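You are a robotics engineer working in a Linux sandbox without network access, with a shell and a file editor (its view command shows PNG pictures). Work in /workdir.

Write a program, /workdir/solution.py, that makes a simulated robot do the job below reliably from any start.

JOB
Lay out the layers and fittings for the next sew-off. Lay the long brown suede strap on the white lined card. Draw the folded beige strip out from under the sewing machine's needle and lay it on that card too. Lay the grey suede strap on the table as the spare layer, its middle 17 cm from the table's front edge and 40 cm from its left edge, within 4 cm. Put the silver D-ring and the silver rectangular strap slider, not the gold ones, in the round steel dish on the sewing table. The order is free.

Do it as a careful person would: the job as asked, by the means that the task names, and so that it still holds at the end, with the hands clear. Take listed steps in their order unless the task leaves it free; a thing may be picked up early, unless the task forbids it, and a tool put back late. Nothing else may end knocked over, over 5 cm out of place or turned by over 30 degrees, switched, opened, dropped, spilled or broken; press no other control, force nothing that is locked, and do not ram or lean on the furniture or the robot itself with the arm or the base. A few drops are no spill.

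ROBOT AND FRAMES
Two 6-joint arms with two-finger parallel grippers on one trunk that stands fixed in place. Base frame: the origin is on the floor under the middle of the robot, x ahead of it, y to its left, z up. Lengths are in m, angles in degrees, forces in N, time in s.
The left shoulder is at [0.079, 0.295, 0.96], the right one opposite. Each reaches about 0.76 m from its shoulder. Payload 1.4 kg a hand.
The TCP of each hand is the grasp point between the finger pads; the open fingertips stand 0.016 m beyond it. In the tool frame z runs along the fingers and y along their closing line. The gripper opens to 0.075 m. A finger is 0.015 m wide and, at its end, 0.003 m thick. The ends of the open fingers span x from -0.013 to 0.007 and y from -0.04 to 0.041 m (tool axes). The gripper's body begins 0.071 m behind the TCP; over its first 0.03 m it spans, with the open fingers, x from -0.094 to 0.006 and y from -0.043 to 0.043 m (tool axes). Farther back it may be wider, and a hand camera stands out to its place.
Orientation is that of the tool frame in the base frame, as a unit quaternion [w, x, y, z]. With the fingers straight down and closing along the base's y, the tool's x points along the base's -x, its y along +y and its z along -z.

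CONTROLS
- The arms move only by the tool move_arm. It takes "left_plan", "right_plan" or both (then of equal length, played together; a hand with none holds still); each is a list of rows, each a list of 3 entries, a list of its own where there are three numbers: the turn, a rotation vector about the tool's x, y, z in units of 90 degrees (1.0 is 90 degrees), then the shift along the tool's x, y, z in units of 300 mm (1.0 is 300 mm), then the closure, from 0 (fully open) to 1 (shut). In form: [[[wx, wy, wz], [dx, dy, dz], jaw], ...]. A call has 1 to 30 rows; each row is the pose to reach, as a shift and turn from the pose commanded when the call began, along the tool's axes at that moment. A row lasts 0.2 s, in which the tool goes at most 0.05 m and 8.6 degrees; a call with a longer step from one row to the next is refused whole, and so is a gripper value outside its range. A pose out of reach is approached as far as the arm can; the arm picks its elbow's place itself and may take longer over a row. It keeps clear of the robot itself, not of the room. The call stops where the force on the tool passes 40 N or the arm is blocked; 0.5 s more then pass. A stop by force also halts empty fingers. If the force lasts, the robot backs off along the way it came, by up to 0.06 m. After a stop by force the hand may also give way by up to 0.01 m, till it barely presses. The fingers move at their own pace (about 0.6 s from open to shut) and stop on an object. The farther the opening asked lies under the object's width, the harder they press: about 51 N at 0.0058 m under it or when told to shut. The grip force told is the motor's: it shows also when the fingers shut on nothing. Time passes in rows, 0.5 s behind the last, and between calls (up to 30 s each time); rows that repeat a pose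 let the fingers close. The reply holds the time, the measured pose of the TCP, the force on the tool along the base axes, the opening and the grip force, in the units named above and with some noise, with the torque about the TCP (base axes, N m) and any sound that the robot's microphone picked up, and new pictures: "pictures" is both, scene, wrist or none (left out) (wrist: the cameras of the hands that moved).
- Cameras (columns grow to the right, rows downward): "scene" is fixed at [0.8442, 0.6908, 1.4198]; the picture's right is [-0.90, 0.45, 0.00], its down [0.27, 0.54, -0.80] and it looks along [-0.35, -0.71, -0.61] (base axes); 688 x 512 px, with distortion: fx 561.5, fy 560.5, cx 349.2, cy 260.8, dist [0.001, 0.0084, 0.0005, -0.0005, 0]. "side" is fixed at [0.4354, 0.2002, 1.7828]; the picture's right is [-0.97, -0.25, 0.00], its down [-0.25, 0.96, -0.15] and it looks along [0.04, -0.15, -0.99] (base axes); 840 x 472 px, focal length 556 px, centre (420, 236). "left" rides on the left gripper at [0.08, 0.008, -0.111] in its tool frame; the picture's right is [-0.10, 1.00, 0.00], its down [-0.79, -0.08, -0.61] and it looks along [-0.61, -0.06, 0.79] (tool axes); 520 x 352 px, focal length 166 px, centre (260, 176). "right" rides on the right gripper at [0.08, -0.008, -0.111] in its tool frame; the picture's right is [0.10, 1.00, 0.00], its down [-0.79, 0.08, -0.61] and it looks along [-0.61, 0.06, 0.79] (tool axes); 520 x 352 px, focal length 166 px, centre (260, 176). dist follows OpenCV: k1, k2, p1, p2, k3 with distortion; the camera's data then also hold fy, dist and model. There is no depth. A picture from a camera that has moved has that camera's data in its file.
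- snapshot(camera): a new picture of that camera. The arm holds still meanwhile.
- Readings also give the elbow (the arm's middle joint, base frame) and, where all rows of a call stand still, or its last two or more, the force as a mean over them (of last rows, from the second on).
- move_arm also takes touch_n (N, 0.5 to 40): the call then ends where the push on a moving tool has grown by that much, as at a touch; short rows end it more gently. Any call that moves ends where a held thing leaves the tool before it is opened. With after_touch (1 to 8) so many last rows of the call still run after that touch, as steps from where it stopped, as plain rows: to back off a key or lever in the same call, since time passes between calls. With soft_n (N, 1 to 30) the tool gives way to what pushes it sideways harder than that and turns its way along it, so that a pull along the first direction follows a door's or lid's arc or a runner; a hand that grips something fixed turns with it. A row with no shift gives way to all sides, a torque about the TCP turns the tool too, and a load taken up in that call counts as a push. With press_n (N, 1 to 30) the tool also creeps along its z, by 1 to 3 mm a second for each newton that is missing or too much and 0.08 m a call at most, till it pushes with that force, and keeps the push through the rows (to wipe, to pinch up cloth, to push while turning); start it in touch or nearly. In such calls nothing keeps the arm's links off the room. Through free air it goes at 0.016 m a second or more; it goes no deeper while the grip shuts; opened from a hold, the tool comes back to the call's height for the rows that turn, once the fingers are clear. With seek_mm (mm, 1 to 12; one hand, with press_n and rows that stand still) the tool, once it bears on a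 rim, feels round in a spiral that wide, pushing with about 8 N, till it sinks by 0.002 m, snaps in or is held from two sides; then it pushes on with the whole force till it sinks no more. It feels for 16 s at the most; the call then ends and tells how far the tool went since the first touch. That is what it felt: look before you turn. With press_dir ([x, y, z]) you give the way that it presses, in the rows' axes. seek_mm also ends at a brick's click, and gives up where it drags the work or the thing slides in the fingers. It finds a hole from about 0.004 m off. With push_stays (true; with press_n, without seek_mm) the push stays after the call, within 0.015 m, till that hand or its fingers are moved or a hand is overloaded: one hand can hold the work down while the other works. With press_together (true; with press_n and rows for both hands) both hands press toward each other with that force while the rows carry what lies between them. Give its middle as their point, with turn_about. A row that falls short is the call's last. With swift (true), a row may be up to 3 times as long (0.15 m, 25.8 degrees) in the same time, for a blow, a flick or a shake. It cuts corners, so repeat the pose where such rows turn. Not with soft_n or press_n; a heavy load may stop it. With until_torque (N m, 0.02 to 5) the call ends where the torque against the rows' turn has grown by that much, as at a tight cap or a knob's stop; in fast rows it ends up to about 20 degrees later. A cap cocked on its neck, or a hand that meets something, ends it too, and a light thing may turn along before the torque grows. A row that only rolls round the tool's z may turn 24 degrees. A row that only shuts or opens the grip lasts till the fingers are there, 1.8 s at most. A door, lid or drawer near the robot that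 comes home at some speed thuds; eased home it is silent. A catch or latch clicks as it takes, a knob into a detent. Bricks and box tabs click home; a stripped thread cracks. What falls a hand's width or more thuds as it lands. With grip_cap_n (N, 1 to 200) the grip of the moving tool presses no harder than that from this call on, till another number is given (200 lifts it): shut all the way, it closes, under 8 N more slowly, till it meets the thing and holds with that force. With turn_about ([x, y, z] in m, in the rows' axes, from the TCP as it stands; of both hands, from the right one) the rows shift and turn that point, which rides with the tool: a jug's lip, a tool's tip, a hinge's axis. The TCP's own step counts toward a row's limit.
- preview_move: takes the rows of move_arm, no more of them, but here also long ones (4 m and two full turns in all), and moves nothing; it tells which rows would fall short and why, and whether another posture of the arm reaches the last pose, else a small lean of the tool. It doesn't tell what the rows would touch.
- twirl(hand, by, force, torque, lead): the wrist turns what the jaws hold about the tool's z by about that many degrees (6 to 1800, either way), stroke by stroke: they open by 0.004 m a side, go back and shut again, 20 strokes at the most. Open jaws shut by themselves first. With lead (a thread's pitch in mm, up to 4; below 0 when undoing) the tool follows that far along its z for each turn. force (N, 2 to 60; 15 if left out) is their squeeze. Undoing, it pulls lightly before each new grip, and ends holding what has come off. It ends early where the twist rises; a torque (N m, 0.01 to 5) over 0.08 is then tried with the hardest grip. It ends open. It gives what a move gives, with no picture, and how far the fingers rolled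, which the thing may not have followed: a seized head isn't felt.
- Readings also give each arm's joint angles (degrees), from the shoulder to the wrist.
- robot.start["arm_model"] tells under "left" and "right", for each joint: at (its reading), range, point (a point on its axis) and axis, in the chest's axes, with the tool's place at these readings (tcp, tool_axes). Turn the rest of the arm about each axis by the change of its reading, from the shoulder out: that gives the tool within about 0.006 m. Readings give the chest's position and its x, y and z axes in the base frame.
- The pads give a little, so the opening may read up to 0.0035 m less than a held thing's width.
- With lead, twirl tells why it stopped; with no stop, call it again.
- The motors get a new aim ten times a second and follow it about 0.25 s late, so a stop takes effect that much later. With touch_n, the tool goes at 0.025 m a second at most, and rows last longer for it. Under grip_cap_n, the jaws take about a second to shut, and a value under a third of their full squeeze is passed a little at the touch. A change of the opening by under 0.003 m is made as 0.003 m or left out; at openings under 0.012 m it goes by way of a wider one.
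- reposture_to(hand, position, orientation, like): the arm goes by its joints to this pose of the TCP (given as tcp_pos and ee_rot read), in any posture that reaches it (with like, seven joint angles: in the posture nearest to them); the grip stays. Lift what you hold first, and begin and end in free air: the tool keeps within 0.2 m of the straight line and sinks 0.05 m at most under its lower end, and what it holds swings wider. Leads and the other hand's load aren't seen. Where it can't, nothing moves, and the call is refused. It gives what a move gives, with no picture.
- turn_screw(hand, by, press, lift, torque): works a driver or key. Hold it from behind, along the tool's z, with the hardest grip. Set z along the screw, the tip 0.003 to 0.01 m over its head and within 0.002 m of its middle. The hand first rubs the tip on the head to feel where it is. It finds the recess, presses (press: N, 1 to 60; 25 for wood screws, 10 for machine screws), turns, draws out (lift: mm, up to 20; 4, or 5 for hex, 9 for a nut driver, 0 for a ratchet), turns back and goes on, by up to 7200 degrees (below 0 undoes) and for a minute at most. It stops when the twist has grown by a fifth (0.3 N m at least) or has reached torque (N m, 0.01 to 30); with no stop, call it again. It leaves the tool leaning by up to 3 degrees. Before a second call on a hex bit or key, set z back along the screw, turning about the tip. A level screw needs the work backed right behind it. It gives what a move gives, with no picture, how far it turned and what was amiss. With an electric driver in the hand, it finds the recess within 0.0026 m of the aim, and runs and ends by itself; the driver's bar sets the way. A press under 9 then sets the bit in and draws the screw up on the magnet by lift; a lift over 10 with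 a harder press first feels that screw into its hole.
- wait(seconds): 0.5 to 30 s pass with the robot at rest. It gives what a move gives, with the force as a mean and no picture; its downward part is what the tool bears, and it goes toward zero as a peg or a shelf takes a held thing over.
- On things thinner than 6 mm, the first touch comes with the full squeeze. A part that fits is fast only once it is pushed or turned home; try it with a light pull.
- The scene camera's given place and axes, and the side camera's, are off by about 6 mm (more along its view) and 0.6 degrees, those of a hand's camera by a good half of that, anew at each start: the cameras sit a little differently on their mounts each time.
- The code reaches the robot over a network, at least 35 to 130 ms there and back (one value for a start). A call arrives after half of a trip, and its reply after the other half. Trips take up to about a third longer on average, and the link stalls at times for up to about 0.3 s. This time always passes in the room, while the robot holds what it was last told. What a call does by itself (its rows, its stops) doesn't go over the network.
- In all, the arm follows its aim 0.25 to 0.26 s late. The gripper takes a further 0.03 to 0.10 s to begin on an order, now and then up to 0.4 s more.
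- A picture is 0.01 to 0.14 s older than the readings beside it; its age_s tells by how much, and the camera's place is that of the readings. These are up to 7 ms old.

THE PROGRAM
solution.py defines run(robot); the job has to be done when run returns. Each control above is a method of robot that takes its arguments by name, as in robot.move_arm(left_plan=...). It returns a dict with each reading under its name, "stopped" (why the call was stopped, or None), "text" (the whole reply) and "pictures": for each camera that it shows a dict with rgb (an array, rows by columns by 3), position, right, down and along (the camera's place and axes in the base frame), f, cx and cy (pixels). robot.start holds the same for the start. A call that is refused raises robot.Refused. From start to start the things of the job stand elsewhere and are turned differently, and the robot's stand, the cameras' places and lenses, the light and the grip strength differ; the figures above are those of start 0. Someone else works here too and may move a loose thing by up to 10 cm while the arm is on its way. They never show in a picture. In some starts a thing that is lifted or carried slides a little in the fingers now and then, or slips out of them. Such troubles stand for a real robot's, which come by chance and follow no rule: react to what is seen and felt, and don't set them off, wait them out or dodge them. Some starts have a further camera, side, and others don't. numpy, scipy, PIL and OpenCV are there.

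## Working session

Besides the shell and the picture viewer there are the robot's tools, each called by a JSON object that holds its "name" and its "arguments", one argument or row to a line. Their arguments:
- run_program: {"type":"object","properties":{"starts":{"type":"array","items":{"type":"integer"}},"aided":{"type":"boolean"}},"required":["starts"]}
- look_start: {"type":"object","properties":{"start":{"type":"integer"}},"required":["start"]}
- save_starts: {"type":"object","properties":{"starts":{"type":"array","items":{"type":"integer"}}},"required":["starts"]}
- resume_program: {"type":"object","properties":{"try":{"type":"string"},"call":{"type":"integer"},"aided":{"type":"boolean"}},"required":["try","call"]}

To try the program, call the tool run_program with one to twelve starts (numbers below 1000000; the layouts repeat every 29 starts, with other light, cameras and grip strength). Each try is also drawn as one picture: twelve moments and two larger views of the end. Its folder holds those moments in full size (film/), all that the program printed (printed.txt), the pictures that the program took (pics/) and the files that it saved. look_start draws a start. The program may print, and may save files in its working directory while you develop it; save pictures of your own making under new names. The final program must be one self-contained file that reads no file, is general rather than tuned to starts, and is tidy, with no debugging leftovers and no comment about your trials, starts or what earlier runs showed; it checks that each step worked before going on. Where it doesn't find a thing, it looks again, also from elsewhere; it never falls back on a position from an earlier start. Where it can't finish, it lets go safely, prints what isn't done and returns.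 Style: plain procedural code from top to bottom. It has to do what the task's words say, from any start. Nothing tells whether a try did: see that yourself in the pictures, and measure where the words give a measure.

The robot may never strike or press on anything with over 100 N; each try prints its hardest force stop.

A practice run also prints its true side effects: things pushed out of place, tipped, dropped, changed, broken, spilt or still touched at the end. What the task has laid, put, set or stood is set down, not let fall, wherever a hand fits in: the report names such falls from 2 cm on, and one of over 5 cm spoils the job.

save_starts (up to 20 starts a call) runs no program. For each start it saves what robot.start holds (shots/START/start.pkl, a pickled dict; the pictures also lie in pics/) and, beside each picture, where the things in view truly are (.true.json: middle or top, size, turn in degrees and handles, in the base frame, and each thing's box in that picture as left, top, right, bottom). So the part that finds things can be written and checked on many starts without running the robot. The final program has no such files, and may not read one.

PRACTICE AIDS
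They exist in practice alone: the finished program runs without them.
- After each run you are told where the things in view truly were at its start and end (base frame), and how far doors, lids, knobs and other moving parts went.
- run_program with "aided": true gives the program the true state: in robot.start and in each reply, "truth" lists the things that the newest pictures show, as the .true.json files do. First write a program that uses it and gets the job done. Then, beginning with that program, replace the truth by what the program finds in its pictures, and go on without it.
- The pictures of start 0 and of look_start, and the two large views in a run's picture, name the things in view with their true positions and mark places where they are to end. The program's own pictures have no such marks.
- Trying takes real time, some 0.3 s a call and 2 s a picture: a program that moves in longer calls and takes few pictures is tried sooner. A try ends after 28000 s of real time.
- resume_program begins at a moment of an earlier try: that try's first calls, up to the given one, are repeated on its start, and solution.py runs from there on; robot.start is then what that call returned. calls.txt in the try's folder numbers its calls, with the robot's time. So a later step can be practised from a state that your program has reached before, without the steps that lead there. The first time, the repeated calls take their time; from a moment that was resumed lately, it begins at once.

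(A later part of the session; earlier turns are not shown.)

```bash
cd /workdir; mkdir -p dev/out; cat > dev/common.py <<'E'
import pickle, json, glob, os, numpy as np, cv2
def load(s):
    return pickle.load(open(f'/workdir/shots/{s}/start.pkl','rb'))
def truth(s):
    seen={}
    for f in sorted(glob.glob(f'/workdir/shots/{s}/pics/*.true.json')):
        for t in json.load(open(f))['things']:
            k=(t['name'],tuple(t.get('centre',t.get('top'))))
            seen.setdefault(k,t)
    return list(seen.values())
def save(name,rgb):
    cv2.imwrite('/workdir/dev/out/'+name,np.ascontiguousarray(rgb[...,::-1]))
def tile(ims,n):
    h=max(i.shape[0] for i in ims); w=max(i.shape[1] for i in ims)
    rows=(len(ims)+n-1)//n
    o=np.zeros((rows*h,n*w,3),np.uint8)
    for k,i in enumerate(ims):
        o[(k//n)*h:(k//n)*h+i.shape[0],(k%n)*w:(k%n)*w+i.shape[1]]=i
    return o
E
cd dev; python3 -c "
from common import *
for s in range(20):
    d=load(s)
    print('==',s,list(d['pictures']),'L',d['left_tcp_pos'],'R',d['right_tcp_pos'],d['chest position'], d['pictures']['scene']['position'],d['pictures']['scene']['f'],d['pictures']['scene']['rgb'].shape)
    for t in truth(s):
        if 'offcut' in t['name']: continue
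        print('   ',t['name'],t.get('centre',t.get('top')),t.get('size',''),t.get('yaw',''),t.get('corners',''))
"
```

```text
== 0 ['scene', 'right', 'left', 'side'] L [0.333, 0.2117, 0.9935] R [0.2645, -0.069, 0.9933] [0.0001, -0.0001, 0.9601] [0.8442 0.6908 1.4198] 561.5 (512, 688, 3)
    suede strap [0.5, 0.21, 0.761]   [[0.576, 0.193, 0.761], [0.573, 0.238, 0.763], [0.424, 0.227, 0.763], [0.427, 0.182, 0.761]]
    job card [0.551, 0.086, 0.76] [0.127, 0.076, 0.001] -1.0 
    folded suede strip [0.752, -0.05, 0.83]   [[0.807, -0.069, 0.859], [0.807, -0.031, 0.859], [0.686, -0.031, 0.827], [0.686, -0.068, 0.827]]
    suede strap [0.481, 0.399, 0.761]   [[0.557, 0.415, 0.763], [0.408, 0.427, 0.763], [0.404, 0.382, 0.761], [0.553, 0.37, 0.761]]
    sewing table front [0.46, -0.15, 0.76] [1.44, 0.24] -90.0 
    D-ring [0.381, -0.021, 0.762] [0.031, 0.025, 0.004] 131.0 
    fittings dish [0.466, -0.144, 0.781] [0.15, 0.146, 0.042] 1.0 
    strap slider [0.467, 0.015, 0.762] [0.036, 0.031, 0.004] 148.0 
    zigzag slider [0.701, -0.15, 1.001]   
== 1 ['scene', 'right', 'left', 'side'] L [0.3132, 0.1152, 0.9941] R [0.3343, -0.2116, 0.9935] [0.0, 0.0001, 0.9601] [0.6078 0.6804 1.5234] 449.5 (512, 688, 3)
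    suede strap [0.5, 0.21, 0.761]   [[0.576, 0.193, 0.761], [0.573, 0.238, 0.763], [0.424, 0.227, 0.763], [0.427, 0.182, 0.761]]
    job card [0.461, 0.071, 0.76] [0.127, 0.076, 0.001] -52.0 
    folded suede strip [0.752, -0.05, 0.83]   [[0.807, -0.069, 0.859], [0.807, -0.031, 0.859], [0.686, -0.031, 0.827], [0.686, -0.068, 0.827]]
    suede strap [0.481, 0.399, 0.761]   [[0.557, 0.415, 0.763], [0.408, 0.427, 0.763], [0.404, 0.382, 0.761], [0.553, 0.37, 0.761]]
    sewing table front [0.46, -0.15, 0.76] [1.44, 0.24] -90.0 
    D-ring [0.507, -0.076, 0.762] [0.031, 0.025, 0.004] -89.0 
    fittings dish [0.531, -0.426, 0.781] [0.15, 0.146, 0.042] -161.0 
    strap slider [0.556, -0.268, 0.762] [0.036, 0.031, 0.004] -37.0 
    stitch length dial [0.702, -0.272, 0.972]   
    zigzag slider [0.701, -0.15, 1.001]   
    reverse button [0.705, -0.272, 0.917]   
    power switch [0.705, -0.282, 0.882]   
    drop feed knob [0.693, -0.255, 0.832]   
    thread tension dial [0.71, -0.088, 0.926]   
    bobbin winder latch [0.729, -0.274, 1.051]   
    sewing machine [0.755, -0.154, 0.925] [0.376, 0.192, 0.331] -90.0 
== 2 ['scene', 'right', 'left', 'side'] L [0.3008, 0.1426, 0.9937] R [0.2919, -0.1586, 0.9931] [-0.0, -0.0001, 0.9601] [0.6964 0.653  1.5415] 486.2 (512, 688, 3)
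    suede strap [0.55, 0.21, 0.761]   [[0.626, 0.193, 0.761], [0.623, 0.238, 0.763], [0.474, 0.227, 0.763], [0.477, 0.182, 0.761]]
    job card [0.621, 0.034, 0.76] [0.127, 0.076, 0.001] -164.0 
    folded suede strip [0.802, -0.05, 0.83]   [[0.857, -0.069, 0.859], [0.857, -0.031, 0.859], [0.736, -0.031, 0.827], [0.736, -0.068, 0.827]]
    suede strap [0.531, 0.399, 0.761]   [[0.607, 0.415, 0.763], [0.458, 0.427, 0.763], [0.454, 0.382, 0.761], [0.603, 0.37, 0.761]]
    sewing table front [0.51, -0.15, 0.76] [1.44, 0.24] -90.0 
    D-ring [0.41, -0.103, 0.762] [0.031, 0.025, 0.004] -141.0 
    fittings dish [0.506, -0.243, 0.781] [0.15, 0.146, 0.042] -89.0 
    strap slider [0.486, 0.089, 0.762] [0.036, 0.031, 0.004] 118.0 
== 3 ['scene', 'right', 'left', 'side'] L [0.2612, 0.0834, 0.9936] R [0.3, -0.1442, 0.9929] [-0.0001, 0.0, 0.9599] [0.6028 0.6562 1.5267] 467.5 (512, 688, 3)
    suede strap [0.45, 0.21, 0.761]   [[0.526, 0.193, 0.761], [0.523, 0.238, 0.763], [0.374, 0.227, 0.763], [0.377, 0.182, 0.761]]
    job card [0.425, -0.006, 0.76] [0.127, 0.076, 0.001] -53.0 
    folded suede strip [0.702, -0.05, 0.83]   [[0.757, -0.069, 0.859], [0.757, -0.031, 0.859], [0.636, -0.031, 0.827], [0.636, -0.068, 0.827]]
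    suede strap [0.431, 0.399, 0.761]   [[0.507, 0.415, 0.763], [0.358, 0.427, 0.763], [0.354, 0.382, 0.761], [0.503, 0.37, 0.761]]
    sewing table front [0.41, -0.15, 0.76] [1.44, 0.24] -90.0 
    D-ring [0.344, -0.162, 0.762] [0.031, 0.025, 0.004] -164.0 
    fittings dish [0.488, -0.346, 0.781] [0.15, 0.146, 0.042] 83.0 
    strap slider [0.429, -0.225, 0.762] [0.036, 0.031, 0.004] -70.0 
    zigzag slider [0.651, -0.15, 1.001]   
    thread tension dial [0.66, -0.088, 0.926]   
    stitch length dial [0.652, -0.272, 0.972]   
    reverse button [0.655, -0.272, 0.917]   
    drop feed knob [0.643, -0.255, 0.832]   
    power switch [0.655, -0.282, 0.882]   
    bobbin winder latch [0.679, -0.274, 1.051]   
    sewing machine [0.705, -0.154, 0.925] [0.376, 0.192, 0.331] -90.0 
== 4 ['scene', 'right', 'left', 'side'] L [0.2914, 0.163, 0.9931] R [0.2617, -0.0797, 0.9934] [-0.0, -0.0, 0.9599] [0.7491 0.7744 1.902 ] 681.9 (512, 688, 3)
    suede strap [0.55, 0.26, 0.761]   [[0.626, 0.243, 0.761], [0.623, 0.288, 0.763], [0.474, 0.277, 0.763], [0.477, 0.232, 0.761]]
    job card [0.605, 0.054, 0.76] [0.127, 0.076, 0.001] 111.0 
    folded suede strip [0.802, 0.0, 0.83]   [[0.857, -0.019, 0.859], [0.857, 0.019, 0.859], [0.737, 0.019, 0.827], [0.736, -0.018, 0.827]]
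    suede strap [0.531, 0.449, 0.761]   [[0.607, 0.465, 0.763], [0.458, 0.477, 0.763], [0.454, 0.432, 0.761], [0.603, 0.42, 0.761]]
    sewing table front [0.51, -0.1, 0.76] [1.44, 0.24] -90.0 
    D-ring [0.395, -0.188, 0.762] [0.031, 0.025, 0.004] -82.0 
    fittings dish [0.582, -0.149, 0.781] [0.15, 0.146, 0.042] -3.0 
    strap slider [0.51, -0.043, 0.762] [0.036, 0.031, 0.004] 164.0 
== 5 ['scene', 'right', 'left', 'side'] L [0.2558, 0.0976, 1.018] R [0.2871, -0.1706, 0.9934] [0.0001, 0.0, 0.9599] [ 0.9259 -0.636   1.3546] 626.2 (512, 688, 3)
    suede strap [0.5, 0.16, 0.761]   [[0.576, 0.143, 0.761], [0.573, 0.188, 0.763], [0.424, 0.177, 0.763], [0.427, 0.132, 0.761]]
    job card [0.423, -0.004, 0.76] [0.127, 0.076, 0.001] -26.0 
    folded suede strip [0.752, -0.1, 0.83]   [[0.807, -0.119, 0.859], [0.807, -0.081, 0.859], [0.686, -0.081, 0.827], [0.686, -0.118, 0.827]]
    suede strap [0.481, 0.349, 0.761]   [[0.557, 0.365, 0.763], [0.408, 0.377, 0.763], [0.404, 0.332, 0.761], [0.553, 0.32, 0.761]]
    sewing table front [0.46, -0.2, 0.76] [1.44, 0.24] -90.0 
    D-ring [0.363, -0.288, 0.762] [0.031, 0.025, 0.004] 147.0 
    fittings dish [0.49, -0.307, 0.781] [0.15, 0.146, 0.042] -156.0 
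    strap slider [0.466, -0.13, 0.762] [0.036, 0.031, 0.004] 25.0 
    zigzag slider [0.701, -0.2, 1.001]   
    thread tension dial [0.71, -0.138, 0.926]   
    stitch length dial [0.702, -0.322, 0.972]   
== 6 ['scene', 'right', 'left', 'side'] L [0.2898, 0.1702, 1.0155] R [0.2618, -0.0802, 0.9938] [0.0003, 0.0001, 0.9599] [1.0276 0.4276 1.4929] 625.8 (512, 688, 3)
    suede strap [0.5, 0.21, 0.761]   [[0.576, 0.193, 0.761], [0.573, 0.238, 0.763], [0.424, 0.227, 0.763], [0.427, 0.182, 0.761]]
    job card [0.519, 0.113, 0.76] [0.127, 0.076, 0.001] 152.0 
    folded suede strip [0.752, -0.049, 0.83]   [[0.807, -0.068, 0.859], [0.807, -0.031, 0.859], [0.686, -0.03, 0.827], [0.686, -0.068, 0.827]]
    suede strap [0.48, 0.399, 0.761]   [[0.557, 0.415, 0.763], [0.408, 0.427, 0.763], [0.404, 0.382, 0.761], [0.553, 0.371, 0.761]]
    sewing table front [0.46, -0.15, 0.76] [1.44, 0.24] -90.0 
    D-ring [0.366, 0.043, 0.762] [0.031, 0.025, 0.004] 4.0 
    fittings dish [0.412, -0.192, 0.781] [0.15, 0.146, 0.042] 70.0 
    strap slider [0.508, 0.003, 0.762] [0.036, 0.031, 0.004] -147.0 
    zigzag slider [0.701, -0.15, 1.001]   
    thread tension dial [0.71, -0.088, 0.926]   
== 7 ['scene', 'right', 'left', 'side'] L [0.3046, 0.3828, 0.9929] R [0.3979, -0.3024, 0.8847] [-0.0001, 0.0001, 0.9601] [ 0.536  -0.3502  1.7175] 667.8 (512, 688, 3)
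    suede strap [0.17, 0.467, 0.761]   [[0.236, 0.509, 0.761], [0.201, 0.538, 0.763], [0.104, 0.425, 0.763], [0.138, 0.396, 0.761]]
    job card [0.26, 0.304, 0.76] [0.127, 0.076, 0.001] -73.0 
    folded suede strip [0.532, 0.462, 0.83]   [[0.584, 0.487, 0.859], [0.557, 0.514, 0.859], [0.472, 0.429, 0.827], [0.498, 0.402, 0.827]]
    suede strap [0.022, 0.587, 0.761]   [[0.065, 0.652, 0.763], [-0.049, 0.555, 0.763], [-0.02, 0.521, 0.761], [0.094, 0.618, 0.761]]
    sewing table front [0.396, 0.184, 0.76] [1.44, 0.24] -45.0 
    D-ring [0.303, 0.142, 0.762] [0.031, 0.025, 0.004] -114.0 
    fittings dish [0.468, 0.028, 0.781] [0.15, 0.146, 0.042] 30.0 
    strap slider [0.398, 0.258, 0.762] [0.036, 0.031, 0.004] -62.0 
    thread tension dial [0.529, 0.405, 0.926]   
    foot pressure knob [0.535, 0.466, 1.054]   
    needle bar [0.531, 0.458, 0.884]   
    zigzag slider [0.566, 0.354, 1.001]   
    presser foot [0.535, 0.467, 0.863]   
    slide plate [0.498, 0.49, 0.821]   
    presser foot lever [0.568, 0.499, 0.933]   
== 8 ['scene', 'right', 'left', 'side'] L [0.2614, 0.0754, 0.994] R [0.3092, -0.1229, 0.994] [-0.0001, -0.0001, 0.9601] [0.9783 0.5321 1.3592] 597.5 (512, 688, 3)
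    suede strap [0.5, 0.16, 0.761]   [[0.576, 0.143, 0.761], [0.573, 0.188, 0.763], [0.424, 0.177, 0.763], [0.427, 0.132, 0.761]]
    job card [0.418, 0.04, 0.76] [0.127, 0.076, 0.001] 133.0 
    folded suede strip [0.752, -0.1, 0.83]   [[0.807, -0.119, 0.859], [0.807, -0.081, 0.859], [0.686, -0.081, 0.827], [0.686, -0.118, 0.827]]
    suede strap [0.481, 0.349, 0.761]   [[0.557, 0.365, 0.763], [0.408, 0.377, 0.763], [0.404, 0.332, 0.761], [0.553, 0.32, 0.761]]
    sewing table front [0.46, -0.2, 0.76] [1.44, 0.24] -90.0 
    D-ring [0.453, -0.147, 0.762] [0.031, 0.025, 0.004] 56.0 
    fittings dish [0.511, -0.283, 0.781] [0.15, 0.146, 0.042] -12.0 
    strap slider [0.548, -0.067, 0.762] [0.036, 0.031, 0.004] 87.0 
    zigzag slider [0.701, -0.2, 1.001]   
    thread tension dial [0.71, -0.138, 0.926]   
    stitch length dial [0.702, -0.322, 0.972]   
    reverse button [0.705, -0.322, 0.917]   
== 9 ['scene', 'right', 'left', 'side'] L [0.3073, 0.1291, 0.9939] R [0.3038, -0.1379, 0.9932] [0.0002, -0.0003, 0.9598] [0.4938 0.6998 1.5488] 452.8 (512, 688, 3)
    suede strap [0.45, 0.26, 0.761]   [[0.526, 0.243, 0.761], [0.523, 0.288, 0.763], [0.374, 0.277, 0.763], [0.377, 0.232, 0.761]]
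    job card [0.467, 0.034, 0.76] [0.127, 0.076, 0.001] 6.0 
    folded suede strip [0.702, 0.0, 0.83]   [[0.757, -0.019, 0.859], [0.757, 0.019, 0.859], [0.637, 0.019, 0.827], [0.636, -0.018, 0.827]]
    suede strap [0.431, 0.449, 0.761]   [[0.507, 0.465, 0.763], [0.358, 0.477, 0.763], [0.354, 0.432, 0.761], [0.503, 0.42, 0.761]]
    sewing table front [0.41, -0.1, 0.76] [1.44, 0.24] -90.0 
    D-ring [0.345, -0.047, 0.762] [0.031, 0.025, 0.004] 158.0 
    fittings dish [0.469, -0.259, 0.781] [0.15, 0.146, 0.042] -143.0 
    strap slider [0.522, -0.096, 0.762] [0.036, 0.031, 0.004] 145.0 
    zigzag slider [0.651, -0.1, 1.001]   
    stitch length dial [0.652, -0.222, 0.972]   
    reverse button [0.655, -0.222, 0.917]   
    thread tension dial [0.66, -0.038, 0.926]   
    power switch [0.655, -0.232, 0.882]   
    drop feed knob [0.643, -0.205, 0.832]   
    bobbin winder latch [0.679, -0.224, 1.051]   
== 10 ['scene', 'right', 'left', 'side'] L [0.3053, 0.1332, 0.9927] R [0.2971, -0.15, 0.9932] [0.0001, 0.0001, 0.9601] [0.3906 0.7365 1.3686] 508.1 (512, 688, 3)
    suede strap [0.5, 0.16, 0.761]   [[0.576, 0.143, 0.761], [0.573, 0.188, 0.763], [0.424, 0.177, 0.763], [0.427, 0.132, 0.761]]
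    job card [0.451, 0.056, 0.76] [0.127, 0.076, 0.001] -168.0 
    folded suede strip [0.752, -0.1, 0.83]   [[0.807, -0.119, 0.859], [0.807, -0.081, 0.859], [0.686, -0.081, 0.827], [0.686, -0.118, 0.827]]
    suede strap [0.481, 0.349, 0.761]   [[0.557, 0.365, 0.763], [0.408, 0.377, 0.763], [0.404, 0.332, 0.761], [0.553, 0.32, 0.761]]
    sewing table front [0.46, -0.2, 0.76] [1.44, 0.24] -90.0 
    D-ring [0.381, -0.111, 0.762] [0.031, 0.025, 0.004] -179.0 
    fittings dish [0.528, -0.24, 0.781] [0.15, 0.146, 0.042] -137.0 
    strap slider [0.404, -0.074, 0.762] [0.036, 0.031, 0.004] -81.0 
    zigzag slider [0.701, -0.2, 1.001]   
    thread tension dial [0.71, -0.138, 0.926]   
    stitch length dial [0.702, -0.322, 0.972]   
    reverse button [0.705, -0.322, 0.917]   
== 11 ['scene', 'right', 'left', 'side'] L [0.3096, 0.1212, 0.9942] R [0.3019, -0.1402, 0.9934] [0.0001, 0.0, 0.96] [0.8691 0.6753 1.8861] 694.7 (512, 688, 3)
    suede strap [0.5, 0.21, 0.761]   [[0.576, 0.193, 0.761], [0.573, 0.238, 0.763], [0.424, 0.227, 0.763], [0.427, 0.182, 0.761]]
    job card [0.414, -0.01, 0.76] [0.127, 0.076, 0.001] -153.0 
    folded suede strip [0.752, -0.05, 0.83]   [[0.807, -0.069, 0.859], [0.807, -0.031, 0.859], [0.686, -0.031, 0.827], [0.686, -0.068, 0.827]]
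    suede strap [0.481, 0.399, 0.761]   [[0.557, 0.415, 0.763], [0.408, 0.427, 0.763], [0.404, 0.382, 0.761], [0.553, 0.37, 0.761]]
    sewing table front [0.46, -0.15, 0.76] [1.44, 0.24] -90.0 
    D-ring [0.534, -0.101, 0.762] [0.031, 0.025, 0.004] -34.0 
    fittings dish [0.505, -0.266, 0.781] [0.15, 0.146, 0.042] -95.0 
    strap slider [0.58, -0.138, 0.762] [0.036, 0.031, 0.004] 174.0 
    zigzag slider [0.701, -0.15, 1.001]   
    thread tension dial [0.71, -0.088, 0.926]   
    stitch length dial [0.702, -0.272, 0.972]   
    reverse button [0.705, -0.272, 0.917]   
    drop feed knob [0.693, -0.255, 0.832]   
    power switch [0.705, -0.282, 0.882]   
== 12 ['scene', 'right', 'left', 'side'] L [0.3003, 0.1434, 0.9943] R [0.2672, -0.0567, 0.9935] [-0.0001, 0.0001, 0.9601] [0.7412 0.612  1.5923] 530.8 (512, 688, 3)
    suede strap [0.5, 0.26, 0.761]   [[0.576, 0.243, 0.761], [0.573, 0.288, 0.763], [0.424, 0.277, 0.763], [0.427, 0.232, 0.761]]
    job card [0.567, 0.074, 0.76] [0.127, 0.076, 0.001] 109.0 
    folded suede strip [0.752, 0.0, 0.83]   [[0.807, -0.019, 0.859], [0.807, 0.019, 0.859], [0.687, 0.019, 0.827], [0.686, -0.018, 0.827]]
    suede strap [0.481, 0.449, 0.761]   [[0.557, 0.465, 0.763], [0.408, 0.477, 0.763], [0.404, 0.432, 0.761], [0.553, 0.42, 0.761]]
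    sewing table front [0.46, -0.1, 0.76] [1.44, 0.24] -90.0 
    D-ring [0.417, 0.159, 0.762] [0.031, 0.025, 0.004] -147.0 
    fittings dish [0.501, -0.142, 0.781] [0.15, 0.146, 0.042] -22.0 
    strap slider [0.438, 0.078, 0.762] [0.036, 0.031, 0.004] -28.0 
    zigzag slider [0.701, -0.1, 1.001]   
    thread tension dial [0.71, -0.038, 0.926]   
== 13 ['scene', 'right', 'left', 'side'] L [0.309, 0.1223, 0.9935] R [0.2611, -0.0821, 0.9935] [0.0, 0.0001, 0.9599] [0.6322 0.7099 1.5289] 451.9 (512, 688, 3)
    suede strap [0.55, 0.26, 0.761]   [[0.626, 0.243, 0.761], [0.623, 0.288, 0.763], [0.474, 0.277, 0.763], [0.477, 0.232, 0.761]]
    job card [0.569, 0.062, 0.76] [0.127, 0.076, 0.001] -8.0 
    folded suede strip [0.802, 0.001, 0.83]   [[0.857, -0.018, 0.859], [0.857, 0.019, 0.859], [0.736, 0.02, 0.827], [0.736, -0.018, 0.827]]
    suede strap [0.53, 0.449, 0.761]   [[0.607, 0.465, 0.763], [0.458, 0.477, 0.763], [0.454, 0.432, 0.761], [0.603, 0.421, 0.761]]
    sewing table front [0.51, -0.1, 0.76] [1.44, 0.24] -90.0 
    D-ring [0.42, -0.085, 0.762] [0.031, 0.025, 0.004] 177.0 
    fittings dish [0.499, -0.272, 0.781] [0.15, 0.146, 0.042] -22.0 
    strap slider [0.517, -0.136, 0.762] [0.036, 0.031, 0.004] -158.0 
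== 14 ['scene', 'right', 'left', 'side'] L [0.3035, 0.136, 0.9936] R [0.2997, -0.1447, 0.9935] [-0.0, 0.0002, 0.9599] [0.761  0.9886 1.6456] 672.6 (512, 688, 3)
    suede strap [0.55, 0.21, 0.761]   [[0.626, 0.193, 0.761], [0.623, 0.238, 0.763], [0.474, 0.227, 0.763], [0.477, 0.182, 0.761]]
    job card [0.542, 0.044, 0.76] [0.127, 0.076, 0.001] 7.0 
    folded suede strip [0.802, -0.05, 0.83]   [[0.857, -0.069, 0.859], [0.857, -0.031, 0.859], [0.736, -0.031, 0.827], [0.736, -0.068, 0.827]]
    suede strap [0.531, 0.399, 0.761]   [[0.607, 0.415, 0.763], [0.458, 0.427, 0.763], [0.454, 0.382, 0.761], [0.603, 0.37, 0.761]]
    sewing table front [0.51, -0.15, 0.76] [1.44, 0.24] -90.0 
    D-ring [0.539, -0.165, 0.762] [0.031, 0.025, 0.004] -102.0 
    fittings dish [0.476, -0.319, 0.781] [0.15, 0.146, 0.042] -121.0 
    strap slider [0.625, -0.113, 0.762] [0.036, 0.031, 0.004] -143.0 
== 15 ['scene', 'right', 'left', 'side'] L [0.2673, 0.0603, 0.9937] R [0.2936, -0.1557, 1.0141] [0.0, 0.0001, 0.9599] [0.412  0.5086 1.6212] 455.6 (512, 688, 3)
    suede strap [0.5, 0.16, 0.761]   [[0.576, 0.143, 0.761], [0.573, 0.188, 0.763], [0.424, 0.177, 0.763], [0.427, 0.132, 0.761]]
    job card [0.443, -0.015, 0.76] [0.127, 0.076, 0.001] 43.0 
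    folded suede strip [0.752, -0.1, 0.83]   [[0.807, -0.119, 0.859], [0.807, -0.081, 0.859], [0.686, -0.081, 0.827], [0.686, -0.118, 0.827]]
    suede strap [0.481, 0.349, 0.761]   [[0.557, 0.365, 0.763], [0.408, 0.377, 0.763], [0.404, 0.332, 0.761], [0.553, 0.32, 0.761]]
    sewing table front [0.46, -0.2, 0.76] [1.44, 0.24] -90.0 
    D-ring [0.463, -0.162, 0.762] [0.031, 0.025, 0.004] -14.0 
    fittings dish [0.468, -0.297, 0.781] [0.15, 0.146, 0.042] 44.0 
    strap slider [0.579, -0.036, 0.762] [0.036, 0.031, 0.004] 61.0 
    zigzag slider [0.701, -0.2, 1.001]   
    thread tension dial [0.71, -0.138, 0.926]   
    stitch length dial [0.702, -0.322, 0.972]   
== 16 ['scene', 'right', 'left', 'side'] L [0.3096, 0.1268, 0.9939] R [0.291, -0.162, 0.9934] [0.0001, 0.0001, 0.9601] [ 0.5662 -0.6119  1.5931] 532.2 (512, 688, 3)
    suede strap [0.55, 0.16, 0.761]   [[0.626, 0.143, 0.761], [0.623, 0.188, 0.763], [0.474, 0.177, 0.763], [0.477, 0.132, 0.761]]
    job card [0.508, 0.075, 0.76] [0.127, 0.076, 0.001] -179.0 
    folded suede strip [0.802, -0.1, 0.83]   [[0.857, -0.119, 0.859], [0.857, -0.081, 0.859], [0.736, -0.081, 0.827], [0.736, -0.118, 0.827]]
    suede strap [0.531, 0.349, 0.761]   [[0.607, 0.365, 0.763], [0.458, 0.377, 0.763], [0.454, 0.332, 0.761], [0.603, 0.32, 0.761]]
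    sewing table front [0.51, -0.2, 0.76] [1.44, 0.24] -90.0 
    D-ring [0.404, 0.039, 0.762] [0.031, 0.025, 0.004] -41.0 
    fittings dish [0.517, -0.318, 0.781] [0.15, 0.146, 0.042] -69.0 
    strap slider [0.471, -0.052, 0.762] [0.036, 0.031, 0.004] -9.0 
== 17 ['scene', 'right', 'left', 'side'] L [0.304, 0.1408, 0.9939] R [0.2912, -0.1605, 0.9928] [-0.0001, -0.0, 0.9601] [0.9323 1.0131 1.5542] 694.7 (512, 688, 3)
    suede strap [0.55, 0.21, 0.761]   [[0.626, 0.193, 0.761], [0.623, 0.238, 0.763], [0.474, 0.227, 0.763], [0.477, 0.182, 0.761]]
    job card [0.596, 0.042, 0.76] [0.127, 0.076, 0.001] -41.0 
    folded suede strip [0.802, -0.05, 0.83]   [[0.857, -0.069, 0.859], [0.857, -0.031, 0.859], [0.736, -0.031, 0.827], [0.736, -0.068, 0.827]]
    suede strap [0.531, 0.399, 0.761]   [[0.607, 0.415, 0.763], [0.458, 0.427, 0.763], [0.454, 0.382, 0.761], [0.603, 0.37, 0.761]]
    sewing table front [0.51, -0.15, 0.76] [1.44, 0.24] -90.0 
    D-ring [0.43, 0.025, 0.762] [0.031, 0.025, 0.004] -10.0 
    fittings dish [0.599, -0.299, 0.781] [0.15, 0.146, 0.042] -163.0 
    strap slider [0.611, -0.103, 0.762] [0.036, 0.031, 0.004] 113.0 
== 18 ['scene', 'right', 'left', 'side'] L [0.2929, 0.1594, 0.9932] R [0.2597, -0.0871, 0.9937] [0.0001, 0.0, 0.9599] [0.6349 0.7645 1.4601] 481.5 (512, 688, 3)
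    suede strap [0.5, 0.26, 0.761]   [[0.576, 0.243, 0.761], [0.573, 0.288, 0.763], [0.424, 0.277, 0.763], [0.427, 0.232, 0.761]]
    job card [0.414, 0.092, 0.76] [0.127, 0.076, 0.001] 21.0 
    folded suede strip [0.752, 0.001, 0.83]   [[0.807, -0.018, 0.859], [0.807, 0.019, 0.859], [0.686, 0.02, 0.827], [0.686, -0.018, 0.827]]
    suede strap [0.48, 0.449, 0.761]   [[0.557, 0.465, 0.763], [0.408, 0.477, 0.763], [0.404, 0.432, 0.761], [0.553, 0.421, 0.761]]
    sewing table front [0.46, -0.1, 0.76] [1.44, 0.24] -90.0 
    D-ring [0.453, -0.029, 0.762] [0.031, 0.025, 0.004] 77.0 
    fittings dish [0.427, -0.22, 0.781] [0.15, 0.146, 0.042] 51.0 
    strap slider [0.567, -0.022, 0.762] [0.036, 0.031, 0.004] -155.0 
    zigzag slider [0.701, -0.1, 1.001]   
== 19 ['scene', 'right', 'left', 'side'] L [0.265, 0.0666, 0.9937] R [0.2948, -0.157, 0.9938] [-0.0001, 0.0001, 0.9601] [0.2238 0.7713 1.4003] 580.6 (512, 688, 3)
    suede strap [0.5, 0.26, 0.761]   [[0.576, 0.243, 0.761], [0.573, 0.288, 0.763], [0.424, 0.277, 0.763], [0.427, 0.232, 0.761]]
    job card [0.431, -0.098, 0.76] [0.127, 0.076, 0.001] -12.0 
    folded suede strip [0.752, 0.0, 0.83]   [[0.807, -0.019, 0.859], [0.807, 0.019, 0.859], [0.687, 0.019, 0.827], [0.686, -0.018, 0.827]]
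    suede strap [0.481, 0.449, 0.761]   [[0.557, 0.465, 0.763], [0.408, 0.477, 0.763], [0.404, 0.432, 0.761], [0.553, 0.42, 0.761]]
    sewing table front [0.46, -0.1, 0.76] [1.44, 0.24] -90.0 
    D-ring [0.374, -0.196, 0.762] [0.031, 0.025, 0.004] -59.0 
    fittings dish [0.477, -0.305, 0.781] [0.15, 0.146, 0.042] 88.0 
    strap slider [0.541, -0.182, 0.762] [0.036, 0.031, 0.004] -5.0 
    stitch length dial [0.702, -0.222, 0.972]   
    zigzag slider [0.701, -0.1, 1.001]   
    reverse button [0.705, -0.222, 0.917]   
    power switch [0.705, -0.232, 0.882]   
    drop feed knob [0.693, -0.205, 0.832]   
    thread tension dial [0.71, -0.038, 0.926]   
    bobbin winder latch [0.729, -0.224, 1.051]   
```

```bash
cd /workdir/dev; python3 -c "
from common import *
for s in range(40):
    d=load(s)
    T=truth(s)
    g=lambda n:[t for t in T if t['name']==n]
    tb=g('sewing table front')[0]
    a=np.radians(tb['yaw']+90); R=np.array([[np.cos(a),np.sin(a)],[-np.sin(a),np.cos(a)]])
    o=np.array(tb['top'][:2])
    f=lambda p: np.round(R@(np.array(p[:2])-o)+[0.12,0],3)
    out=[s,len(d['pictures']),tb['top'][:2],tb['yaw'],'base',f([0,0])]
    for n in ['job card','D-ring','strap slider','fittings dish']:
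        out+= [n[:4],f(g(n)[0]['centre']),g(n)[0]['yaw']]
    print(*out)
    print('      ',[f(t['centre']) for t in g('suede strap')+g('folded suede strip')+g('doubled suede offcut')], 'side',d['pictures'].get('side',{}).get('position'),d['pictures'].get('side',{}).get('along'))
"
python3 -c "
from common import *
save('side_a.png',tile([load(s)['pictures']['side']['rgb'] for s in (1,2,3,7)],2))
save('scene_a.png',tile([load(s)['pictures']['scene']['rgb'] for s in (1,2,3,5,7,19)],3))
"
```

```text
0 4 [0.46, -0.15] -90.0 base [-0.34  0.15] job  [0.211 0.236] -1.0 D-ri [0.041 0.129] 131.0 stra [0.127 0.165] 148.0 fitt [0.126 0.006] 1.0
       [array([0.16, 0.36]), array([0.141, 0.549]), array([0.412, 0.1  ]), array([0.333, 0.375]), array([0.338, 0.445]), array([0.349, 0.299])] side [0.4354 0.2002 1.7828] [ 0.0384 -0.1475 -0.9883]
1 4 [0.46, -0.15] -90.0 base [-0.34  0.15] job  [0.121 0.221] -52.0 D-ri [0.167 0.074] -89.0 stra [ 0.216 -0.118] -37.0 fitt [ 0.191 -0.276] -161.0
       [array([0.16, 0.36]), array([0.141, 0.549]), array([0.412, 0.1  ])] side [ 0.4038 -0.0618  1.8907] [ 0.0145 -0.0776 -0.9969]
2 4 [0.51, -0.15] -90.0 base [-0.39  0.15] job  [0.231 0.184] -164.0 D-ri [0.02  0.047] -141.0 stra [0.096 0.239] 118.0 fitt [ 0.116 -0.093] -89.0
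       [array([0.16, 0.36]), array([0.141, 0.549]), array([0.412, 0.1  ])] side [0.3968 0.0846 1.8059] [ 0.1662 -0.0885 -0.9821]
3 4 [0.41, -0.15] -90.0 base [-0.29  0.15] job  [0.135 0.144] -53.0 D-ri [ 0.054 -0.012] -164.0 stra [ 0.139 -0.075] -70.0 fitt [ 0.198 -0.196] 83.0
       [array([0.16, 0.36]), array([0.141, 0.549]), array([0.412, 0.1  ])] side [0.7308 0.0225 1.7992] [-0.409  -0.0875 -0.9083]
4 4 [0.51, -0.1] -90.0 base [-0.39  0.1 ] job  [0.215 0.154] 111.0 D-ri [ 0.005 -0.088] -82.0 stra [0.12  0.057] 164.0 fitt [ 0.192 -0.049] -3.0
       [array([0.16, 0.36]), array([0.141, 0.549]), array([0.412, 0.1  ])] side [0.4468 0.063  1.7735] [ 0.0401 -0.0064 -0.9992]
5 4 [0.46, -0.2] -90.0 base [-0.34  0.2 ] job  [0.083 0.196] -26.0 D-ri [ 0.023 -0.088] 147.0 stra [0.126 0.07 ] 25.0 fitt [ 0.15  -0.107] -156.0
       [array([0.16, 0.36]), array([0.141, 0.549]), array([0.412, 0.1  ])] side [ 0.3374 -0.3265  2.1193] [ 0.077   0.2227 -0.9719]
6 4 [0.46, -0.15] -90.0 base [-0.34  0.15] job  [0.179 0.263] 152.0 D-ri [0.026 0.193] 4.0 stra [0.168 0.153] -147.0 fitt [ 0.072 -0.042] 70.0
       [array([0.16, 0.36]), array([0.14 , 0.549]), array([0.412, 0.101])] side [ 0.2589 -0.0758  1.786 ] [ 0.2375  0.1153 -0.9645]
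7 4 [0.396, 0.184] -45.0 base [-0.29  0.15] job  [0.109 0.181] -73.0 D-ri [0.025 0.036] -114.0 stra [0.174 0.051] -62.0 fitt [ 0.061 -0.161] 30.0
       [array([0.16, 0.36]), array([0.141, 0.549]), array([0.413, 0.1  ]), array([0.348, 0.299])] side [0.6174 0.3284 2.2532] [-0.238  -0.0808 -0.9679]
8 4 [0.46, -0.2] -90.0 base [-0.34  0.2 ] job  [0.078 0.24 ] 133.0 D-ri [0.113 0.053] 56.0 stra [0.208 0.133] 87.0 fitt [ 0.171 -0.083] -12.0
       [array([0.16, 0.36]), array([0.141, 0.549]), array([0.412, 0.1  ])] side [ 0.4123 -0.185   1.7839] [ 0.0167  0.1621 -0.9866]
9 4 [0.41, -0.1] -90.0 base [-0.29  0.1 ] job  [0.177 0.134] 6.0 D-ri [0.055 0.053] 158.0 stra [0.232 0.004] 145.0 fitt [ 0.179 -0.159] -143.0
       [array([0.16, 0.36]), array([0.141, 0.549]), array([0.412, 0.1  ]), array([0.349, 0.299])] side [ 0.3679 -0.0025  1.8334] [ 0.0694  0.0091 -0.9975]
10 4 [0.46, -0.2] -90.0 base [-0.34  0.2 ] job  [0.111 0.256] -168.0 D-ri [0.041 0.089] -179.0 stra [0.064 0.126] -81.0 fitt [ 0.188 -0.04 ] -137.0
       [array([0.16, 0.36]), array([0.141, 0.549]), array([0.412, 0.1  ]), array([0.333, 0.375]), array([0.349, 0.299])] side [0.3877 0.1135 1.7859] [ 0.0738 -0.1689 -0.9829]
11 4 [0.46, -0.15] -90.0 base [-0.34  0.15] job  [0.074 0.14 ] -153.0 D-ri [0.194 0.049] -34.0 stra [0.24  0.012] 174.0 fitt [ 0.165 -0.116] -95.0
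       [array([0.16, 0.36]), array([0.141, 0.549]), array([0.412, 0.1  ]), array([0.333, 0.375]), array([0.349, 0.299])] side [0.3681 0.0461 1.8055] [ 0.071  -0.0357 -0.9968]
12 4 [0.46, -0.1] -90.0 base [-0.34  0.1 ] job  [0.227 0.174] 109.0 D-ri [0.077 0.259] -147.0 stra [0.098 0.178] -28.0 fitt [ 0.161 -0.042] -22.0
       [array([0.16, 0.36]), array([0.141, 0.549]), array([0.412, 0.1  ])] side [ 0.44   -0.1555  1.7579] [ 0.0318  0.2192 -0.9751]
13 4 [0.51, -0.1] -90.0 base [-0.39  0.1 ] job  [0.179 0.162] -8.0 D-ri [0.03  0.015] 177.0 stra [ 0.127 -0.036] -158.0 fitt [ 0.109 -0.172] -22.0
       [array([0.16, 0.36]), array([0.14 , 0.549]), array([0.412, 0.101])] side [0.4132 0.102  1.8311] [ 3.000e-04 -1.560e-01 -9.878e-01]
14 4 [0.51, -0.15] -90.0 base [-0.39  0.15] job  [0.152 0.194] 7.0 D-ri [ 0.149 -0.015] -102.0 stra [0.235 0.037] -143.0 fitt [ 0.086 -0.169] -121.0
       [array([0.16, 0.36]), array([0.141, 0.549]), array([0.412, 0.1  ])] side [ 0.3586 -0.1482  1.8168] [ 0.1073  0.0258 -0.9939]
15 4 [0.46, -0.2] -90.0 base [-0.34  0.2 ] job  [0.103 0.185] 43.0 D-ri [0.123 0.038] -14.0 stra [0.239 0.164] 61.0 fitt [ 0.128 -0.097] 44.0
       [array([0.16, 0.36]), array([0.141, 0.549]), array([0.412, 0.1  ])] side [ 0.4358 -0.1104  1.8048] [ 0.0077  0.0742 -0.9972]
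16 4 [0.51, -0.2] -90.0 base [-0.39  0.2 ] job  [0.118 0.275] -179.0 D-ri [0.014 0.239] -41.0 stra [0.081 0.148] -9.0 fitt [ 0.127 -0.118] -69.0
       [array([0.16, 0.36]), array([0.141, 0.549]), array([0.412, 0.1  ])] side [0.4426 0.1037 1.8   ] [ 0.0797 -0.1694 -0.9823]
17 4 [0.51, -0.15] -90.0 base [-0.39  0.15] job  [0.206 0.192] -41.0 D-ri [0.04  0.175] -10.0 stra [0.221 0.047] 113.0 fitt [ 0.209 -0.149] -163.0
       [array([0.16, 0.36]), array([0.141, 0.549]), array([0.412, 0.1  ])] side [ 0.3151 -0.198   1.7819] [ 0.2092  0.1198 -0.9705]
18 4 [0.46, -0.1] -90.0 base [-0.34  0.1 ] job  [0.074 0.192] 21.0 D-ri [0.113 0.071] 77.0 stra [0.227 0.078] -155.0 fitt [ 0.087 -0.12 ] 51.0
       [array([0.16, 0.36]), array([0.14 , 0.549]), array([0.412, 0.101])] side [ 0.3026 -0.1452  1.7951] [ 0.1314  0.1939 -0.9722]
19 4 [0.46, -0.1] -90.0 base [-0.34  0.1 ] job  [0.091 0.002] -12.0 D-ri [ 0.034 -0.096] -59.0 stra [ 0.201 -0.082] -5.0 fitt [ 0.137 -0.205] 88.0
       [array([0.16, 0.36]), array([0.141, 0.549]), array([0.412, 0.1  ])] side [0.4943 0.5184 2.0978] [-0.0284 -0.369  -0.929 ]
20 4 [0.41, -0.15] -90.0 base [-0.29  0.15] job  [0.133 0.209] 35.0 D-ri [0.033 0.056] 63.0 stra [0.242 0.056] -118.0 fitt [ 0.146 -0.198] 51.0
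       [array([0.16, 0.36]), array([0.141, 0.549]), array([0.412, 0.1  ])] side [0.233  0.1844 2.1704] [ 0.1614 -0.1566 -0.9744]
21 4 [0.51, -0.15] -90.0 base [-0.39  0.15] job  [0.087 0.104] -22.0 D-ri [ 0.099 -0.08 ] 123.0 stra [0.137 0.021] 150.0 fitt [ 0.119 -0.242] -40.0
       [array([0.16, 0.36]), array([0.141, 0.549]), array([0.412, 0.1  ])] side [ 0.3903 -0.2388  1.8475] [ 0.0952  0.0951 -0.9909]
22 4 [0.46, -0.15] -90.0 base [-0.34  0.15] job  [0.202 0.227] 78.0 D-ri [0.072 0.141] 66.0 stra [ 0.235 -0.1  ] 24.0 fitt [ 0.151 -0.249] -167.0
       [array([0.16, 0.36]), array([0.141, 0.549]), array([0.412, 0.1  ]), array([0.333, 0.375]), array([0.349, 0.299])] side [ 0.3919 -0.1686  1.8572] [-0.0041  0.05   -0.9987]
23 4 [0.46, -0.1] -90.0 base [-0.34  0.1 ] job  [0.116 0.229] -19.0 D-ri [0.215 0.202] -165.0 stra [0.132 0.14 ] 115.0 fitt [ 0.119 -0.004] -45.0
       [array([0.16, 0.36]), array([0.14 , 0.549]), array([0.412, 0.101])] side [0.1141 0.0529 2.0911] [ 0.2696  0.0413 -0.9621]
24 4 [0.51, -0.15] -90.0 base [-0.39  0.15] job  [0.119 0.239] 158.0 D-ri [0.016 0.   ] 93.0 stra [0.136 0.094] 17.0 fitt [ 0.149 -0.153] -146.0
       [array([0.16, 0.36]), array([0.141, 0.549]), array([0.412, 0.1  ])] side [0.4621 0.3351 1.7638] [ 0.0617 -0.3573 -0.932 ]
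25 4 [0.46, -0.1] -90.0 base [-0.34  0.1 ] job  [0.232 0.183] -22.0 D-ri [0.102 0.211] 90.0 stra [0.063 0.167] -167.0 fitt [ 0.132 -0.005] 138.0
       [array([0.16, 0.36]), array([0.141, 0.549]), array([0.412, 0.1  ]), array([0.333, 0.375]), array([0.349, 0.299]), array([0.338, 0.445])] side [ 0.6141 -0.1435  1.7443] [-0.2373  0.163  -0.9577]
26 4 [0.46, -0.15] -90.0 base [-0.34  0.15] job  [0.221 0.206] 109.0 D-ri [0.053 0.145] 85.0 stra [0.14  0.038] 102.0 fitt [ 0.141 -0.105] -35.0
       [array([0.16, 0.36]), array([0.14 , 0.549]), array([0.412, 0.101]), array([0.333, 0.375]), array([0.349, 0.299])] side [ 0.4218 -0.057   1.8062] [ 0.0191  0.0556 -0.9983]
27 4 [0.46, -0.15] -90.0 base [-0.34  0.15] job  [0.152 0.094] 146.0 D-ri [ 0.049 -0.01 ] 153.0 stra [ 0.192 -0.066] 32.0 fitt [ 0.112 -0.205] -67.0
       [array([0.16, 0.36]), array([0.141, 0.549]), array([0.412, 0.1  ])] side [0.3615 0.1116 1.8374] [ 0.104  -0.1441 -0.9841]
28 4 [0.46, -0.15] -90.0 base [-0.34  0.15] job  [0.123 0.147] 112.0 D-ri [ 0.053 -0.037] -67.0 stra [0.054 0.034] 167.0 fitt [ 0.172 -0.163] -146.0
       [array([0.16, 0.36]), array([0.141, 0.549]), array([0.412, 0.1  ])] side [ 0.4663 -0.3582  1.7719] [-0.0695  0.2412 -0.968 ]
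29 4 [0.46, -0.15] -90.0 base [-0.34  0.15] job  [0.211 0.236] -1.0 D-ri [0.042 0.129] 131.0 stra [0.127 0.165] 148.0 fitt [0.126 0.006] 1.0
       [array([0.16, 0.36]), array([0.14 , 0.549]), array([0.412, 0.101])] side [0.4055 0.0223 1.7849] [ 0.0576  0.0482 -0.9972]
30 4 [0.46, -0.15] -90.0 base [-0.34  0.15] job  [0.121 0.221] -52.0 D-ri [0.167 0.074] -89.0 stra [ 0.216 -0.118] -37.0 fitt [ 0.191 -0.276] -161.0
       [array([0.16, 0.36]), array([0.141, 0.549]), array([0.412, 0.1  ])] side [0.3498 0.1294 1.8652] [ 0.0737 -0.2417 -0.9676]
31 4 [0.51, -0.15] -90.0 base [-0.39  0.15] job  [0.231 0.184] -164.0 D-ri [0.02  0.047] -141.0 stra [0.096 0.239] 118.0 fitt [ 0.116 -0.093] -89.0
       [array([0.16, 0.36]), array([0.141, 0.549]), array([0.412, 0.1  ])] side [0.5757 0.4982 2.0768] [-0.0442 -0.3619 -0.9312]
32 4 [0.41, -0.15] -90.0 base [-0.29  0.15] job  [0.135 0.144] -53.0 D-ri [ 0.054 -0.012] -164.0 stra [ 0.139 -0.075] -70.0 fitt [ 0.198 -0.196] 83.0
       [array([0.16, 0.36]), array([0.141, 0.549]), array([0.412, 0.1  ])] side [ 0.6469 -0.0551  1.8233] [-0.2923  0.0067 -0.9563]
33 4 [0.51, -0.1] -90.0 base [-0.39  0.1 ] job  [0.215 0.154] 111.0 D-ri [ 0.005 -0.088] -82.0 stra [0.12  0.057] 164.0 fitt [ 0.192 -0.049] -3.0
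       [array([0.16, 0.36]), array([0.14 , 0.549]), array([0.412, 0.101])] side [ 0.4055 -0.0773  1.7474] [ 0.1419  0.0935 -0.9855]
34 4 [0.46, -0.2] -90.0 base [-0.34  0.2 ] job  [0.083 0.196] -26.0 D-ri [ 0.023 -0.088] 147.0 stra [0.126 0.07 ] 25.0 fitt [ 0.15  -0.107] -156.0
       [array([0.16, 0.36]), array([0.141, 0.549]), array([0.412, 0.1  ])] side [ 0.3504 -0.2596  2.1357] [ 0.0656  0.1682 -0.9836]
35 4 [0.46, -0.15] -90.0 base [-0.34  0.15] job  [0.179 0.263] 152.0 D-ri [0.026 0.193] 4.0 stra [0.168 0.153] -147.0 fitt [ 0.072 -0.042] 70.0
       [array([0.16, 0.36]), array([0.14 , 0.549]), array([0.412, 0.101]), array([0.333, 0.375]), array([0.338, 0.445]), array([0.349, 0.299])] side [ 0.4533 -0.0736  1.8095] [ 0.0211  0.1092 -0.9938]
36 4 [0.396, 0.184] -45.0 base [-0.29  0.15] job  [0.109 0.181] -73.0 D-ri [0.025 0.036] -114.0 stra [0.174 0.051] -62.0 fitt [ 0.061 -0.161] 30.0
       [array([0.16, 0.36]), array([0.141, 0.549]), array([0.413, 0.1  ]), array([0.348, 0.299])] side [0.1115 0.2473 2.2787] [ 0.1052 -0.085  -0.9908]
37 4 [0.46, -0.2] -90.0 base [-0.34  0.2 ] job  [0.078 0.24 ] 133.0 D-ri [0.113 0.053] 56.0 stra [0.208 0.133] 87.0 fitt [ 0.171 -0.083] -12.0
       [array([0.16, 0.36]), array([0.141, 0.549]), array([0.412, 0.1  ])] side [ 0.4554 -0.0923  1.7993] [-0.0308  0.0677 -0.9972]
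38 4 [0.41, -0.1] -90.0 base [-0.29  0.1 ] job  [0.177 0.134] 6.0 D-ri [0.055 0.053] 158.0 stra [0.232 0.004] 145.0 fitt [ 0.179 -0.159] -143.0
       [array([0.16, 0.36]), array([0.141, 0.549]), array([0.412, 0.1  ])] side [0.787  0.1649 1.7639] [-0.4534 -0.1769 -0.8736]
39 4 [0.46, -0.2] -90.0 base [-0.34  0.2 ] job  [0.111 0.256] -168.0 D-ri [0.041 0.089] -179.0 stra [0.064 0.126] -81.0 fitt [ 0.188 -0.04 ] -137.0
       [array([0.16, 0.36]), array([0.141, 0.549]), array([0.412, 0.1  ]), array([0.333, 0.375])] side [0.5277 0.4693 2.0522] [-0.0458 -0.3634 -0.9305]
```

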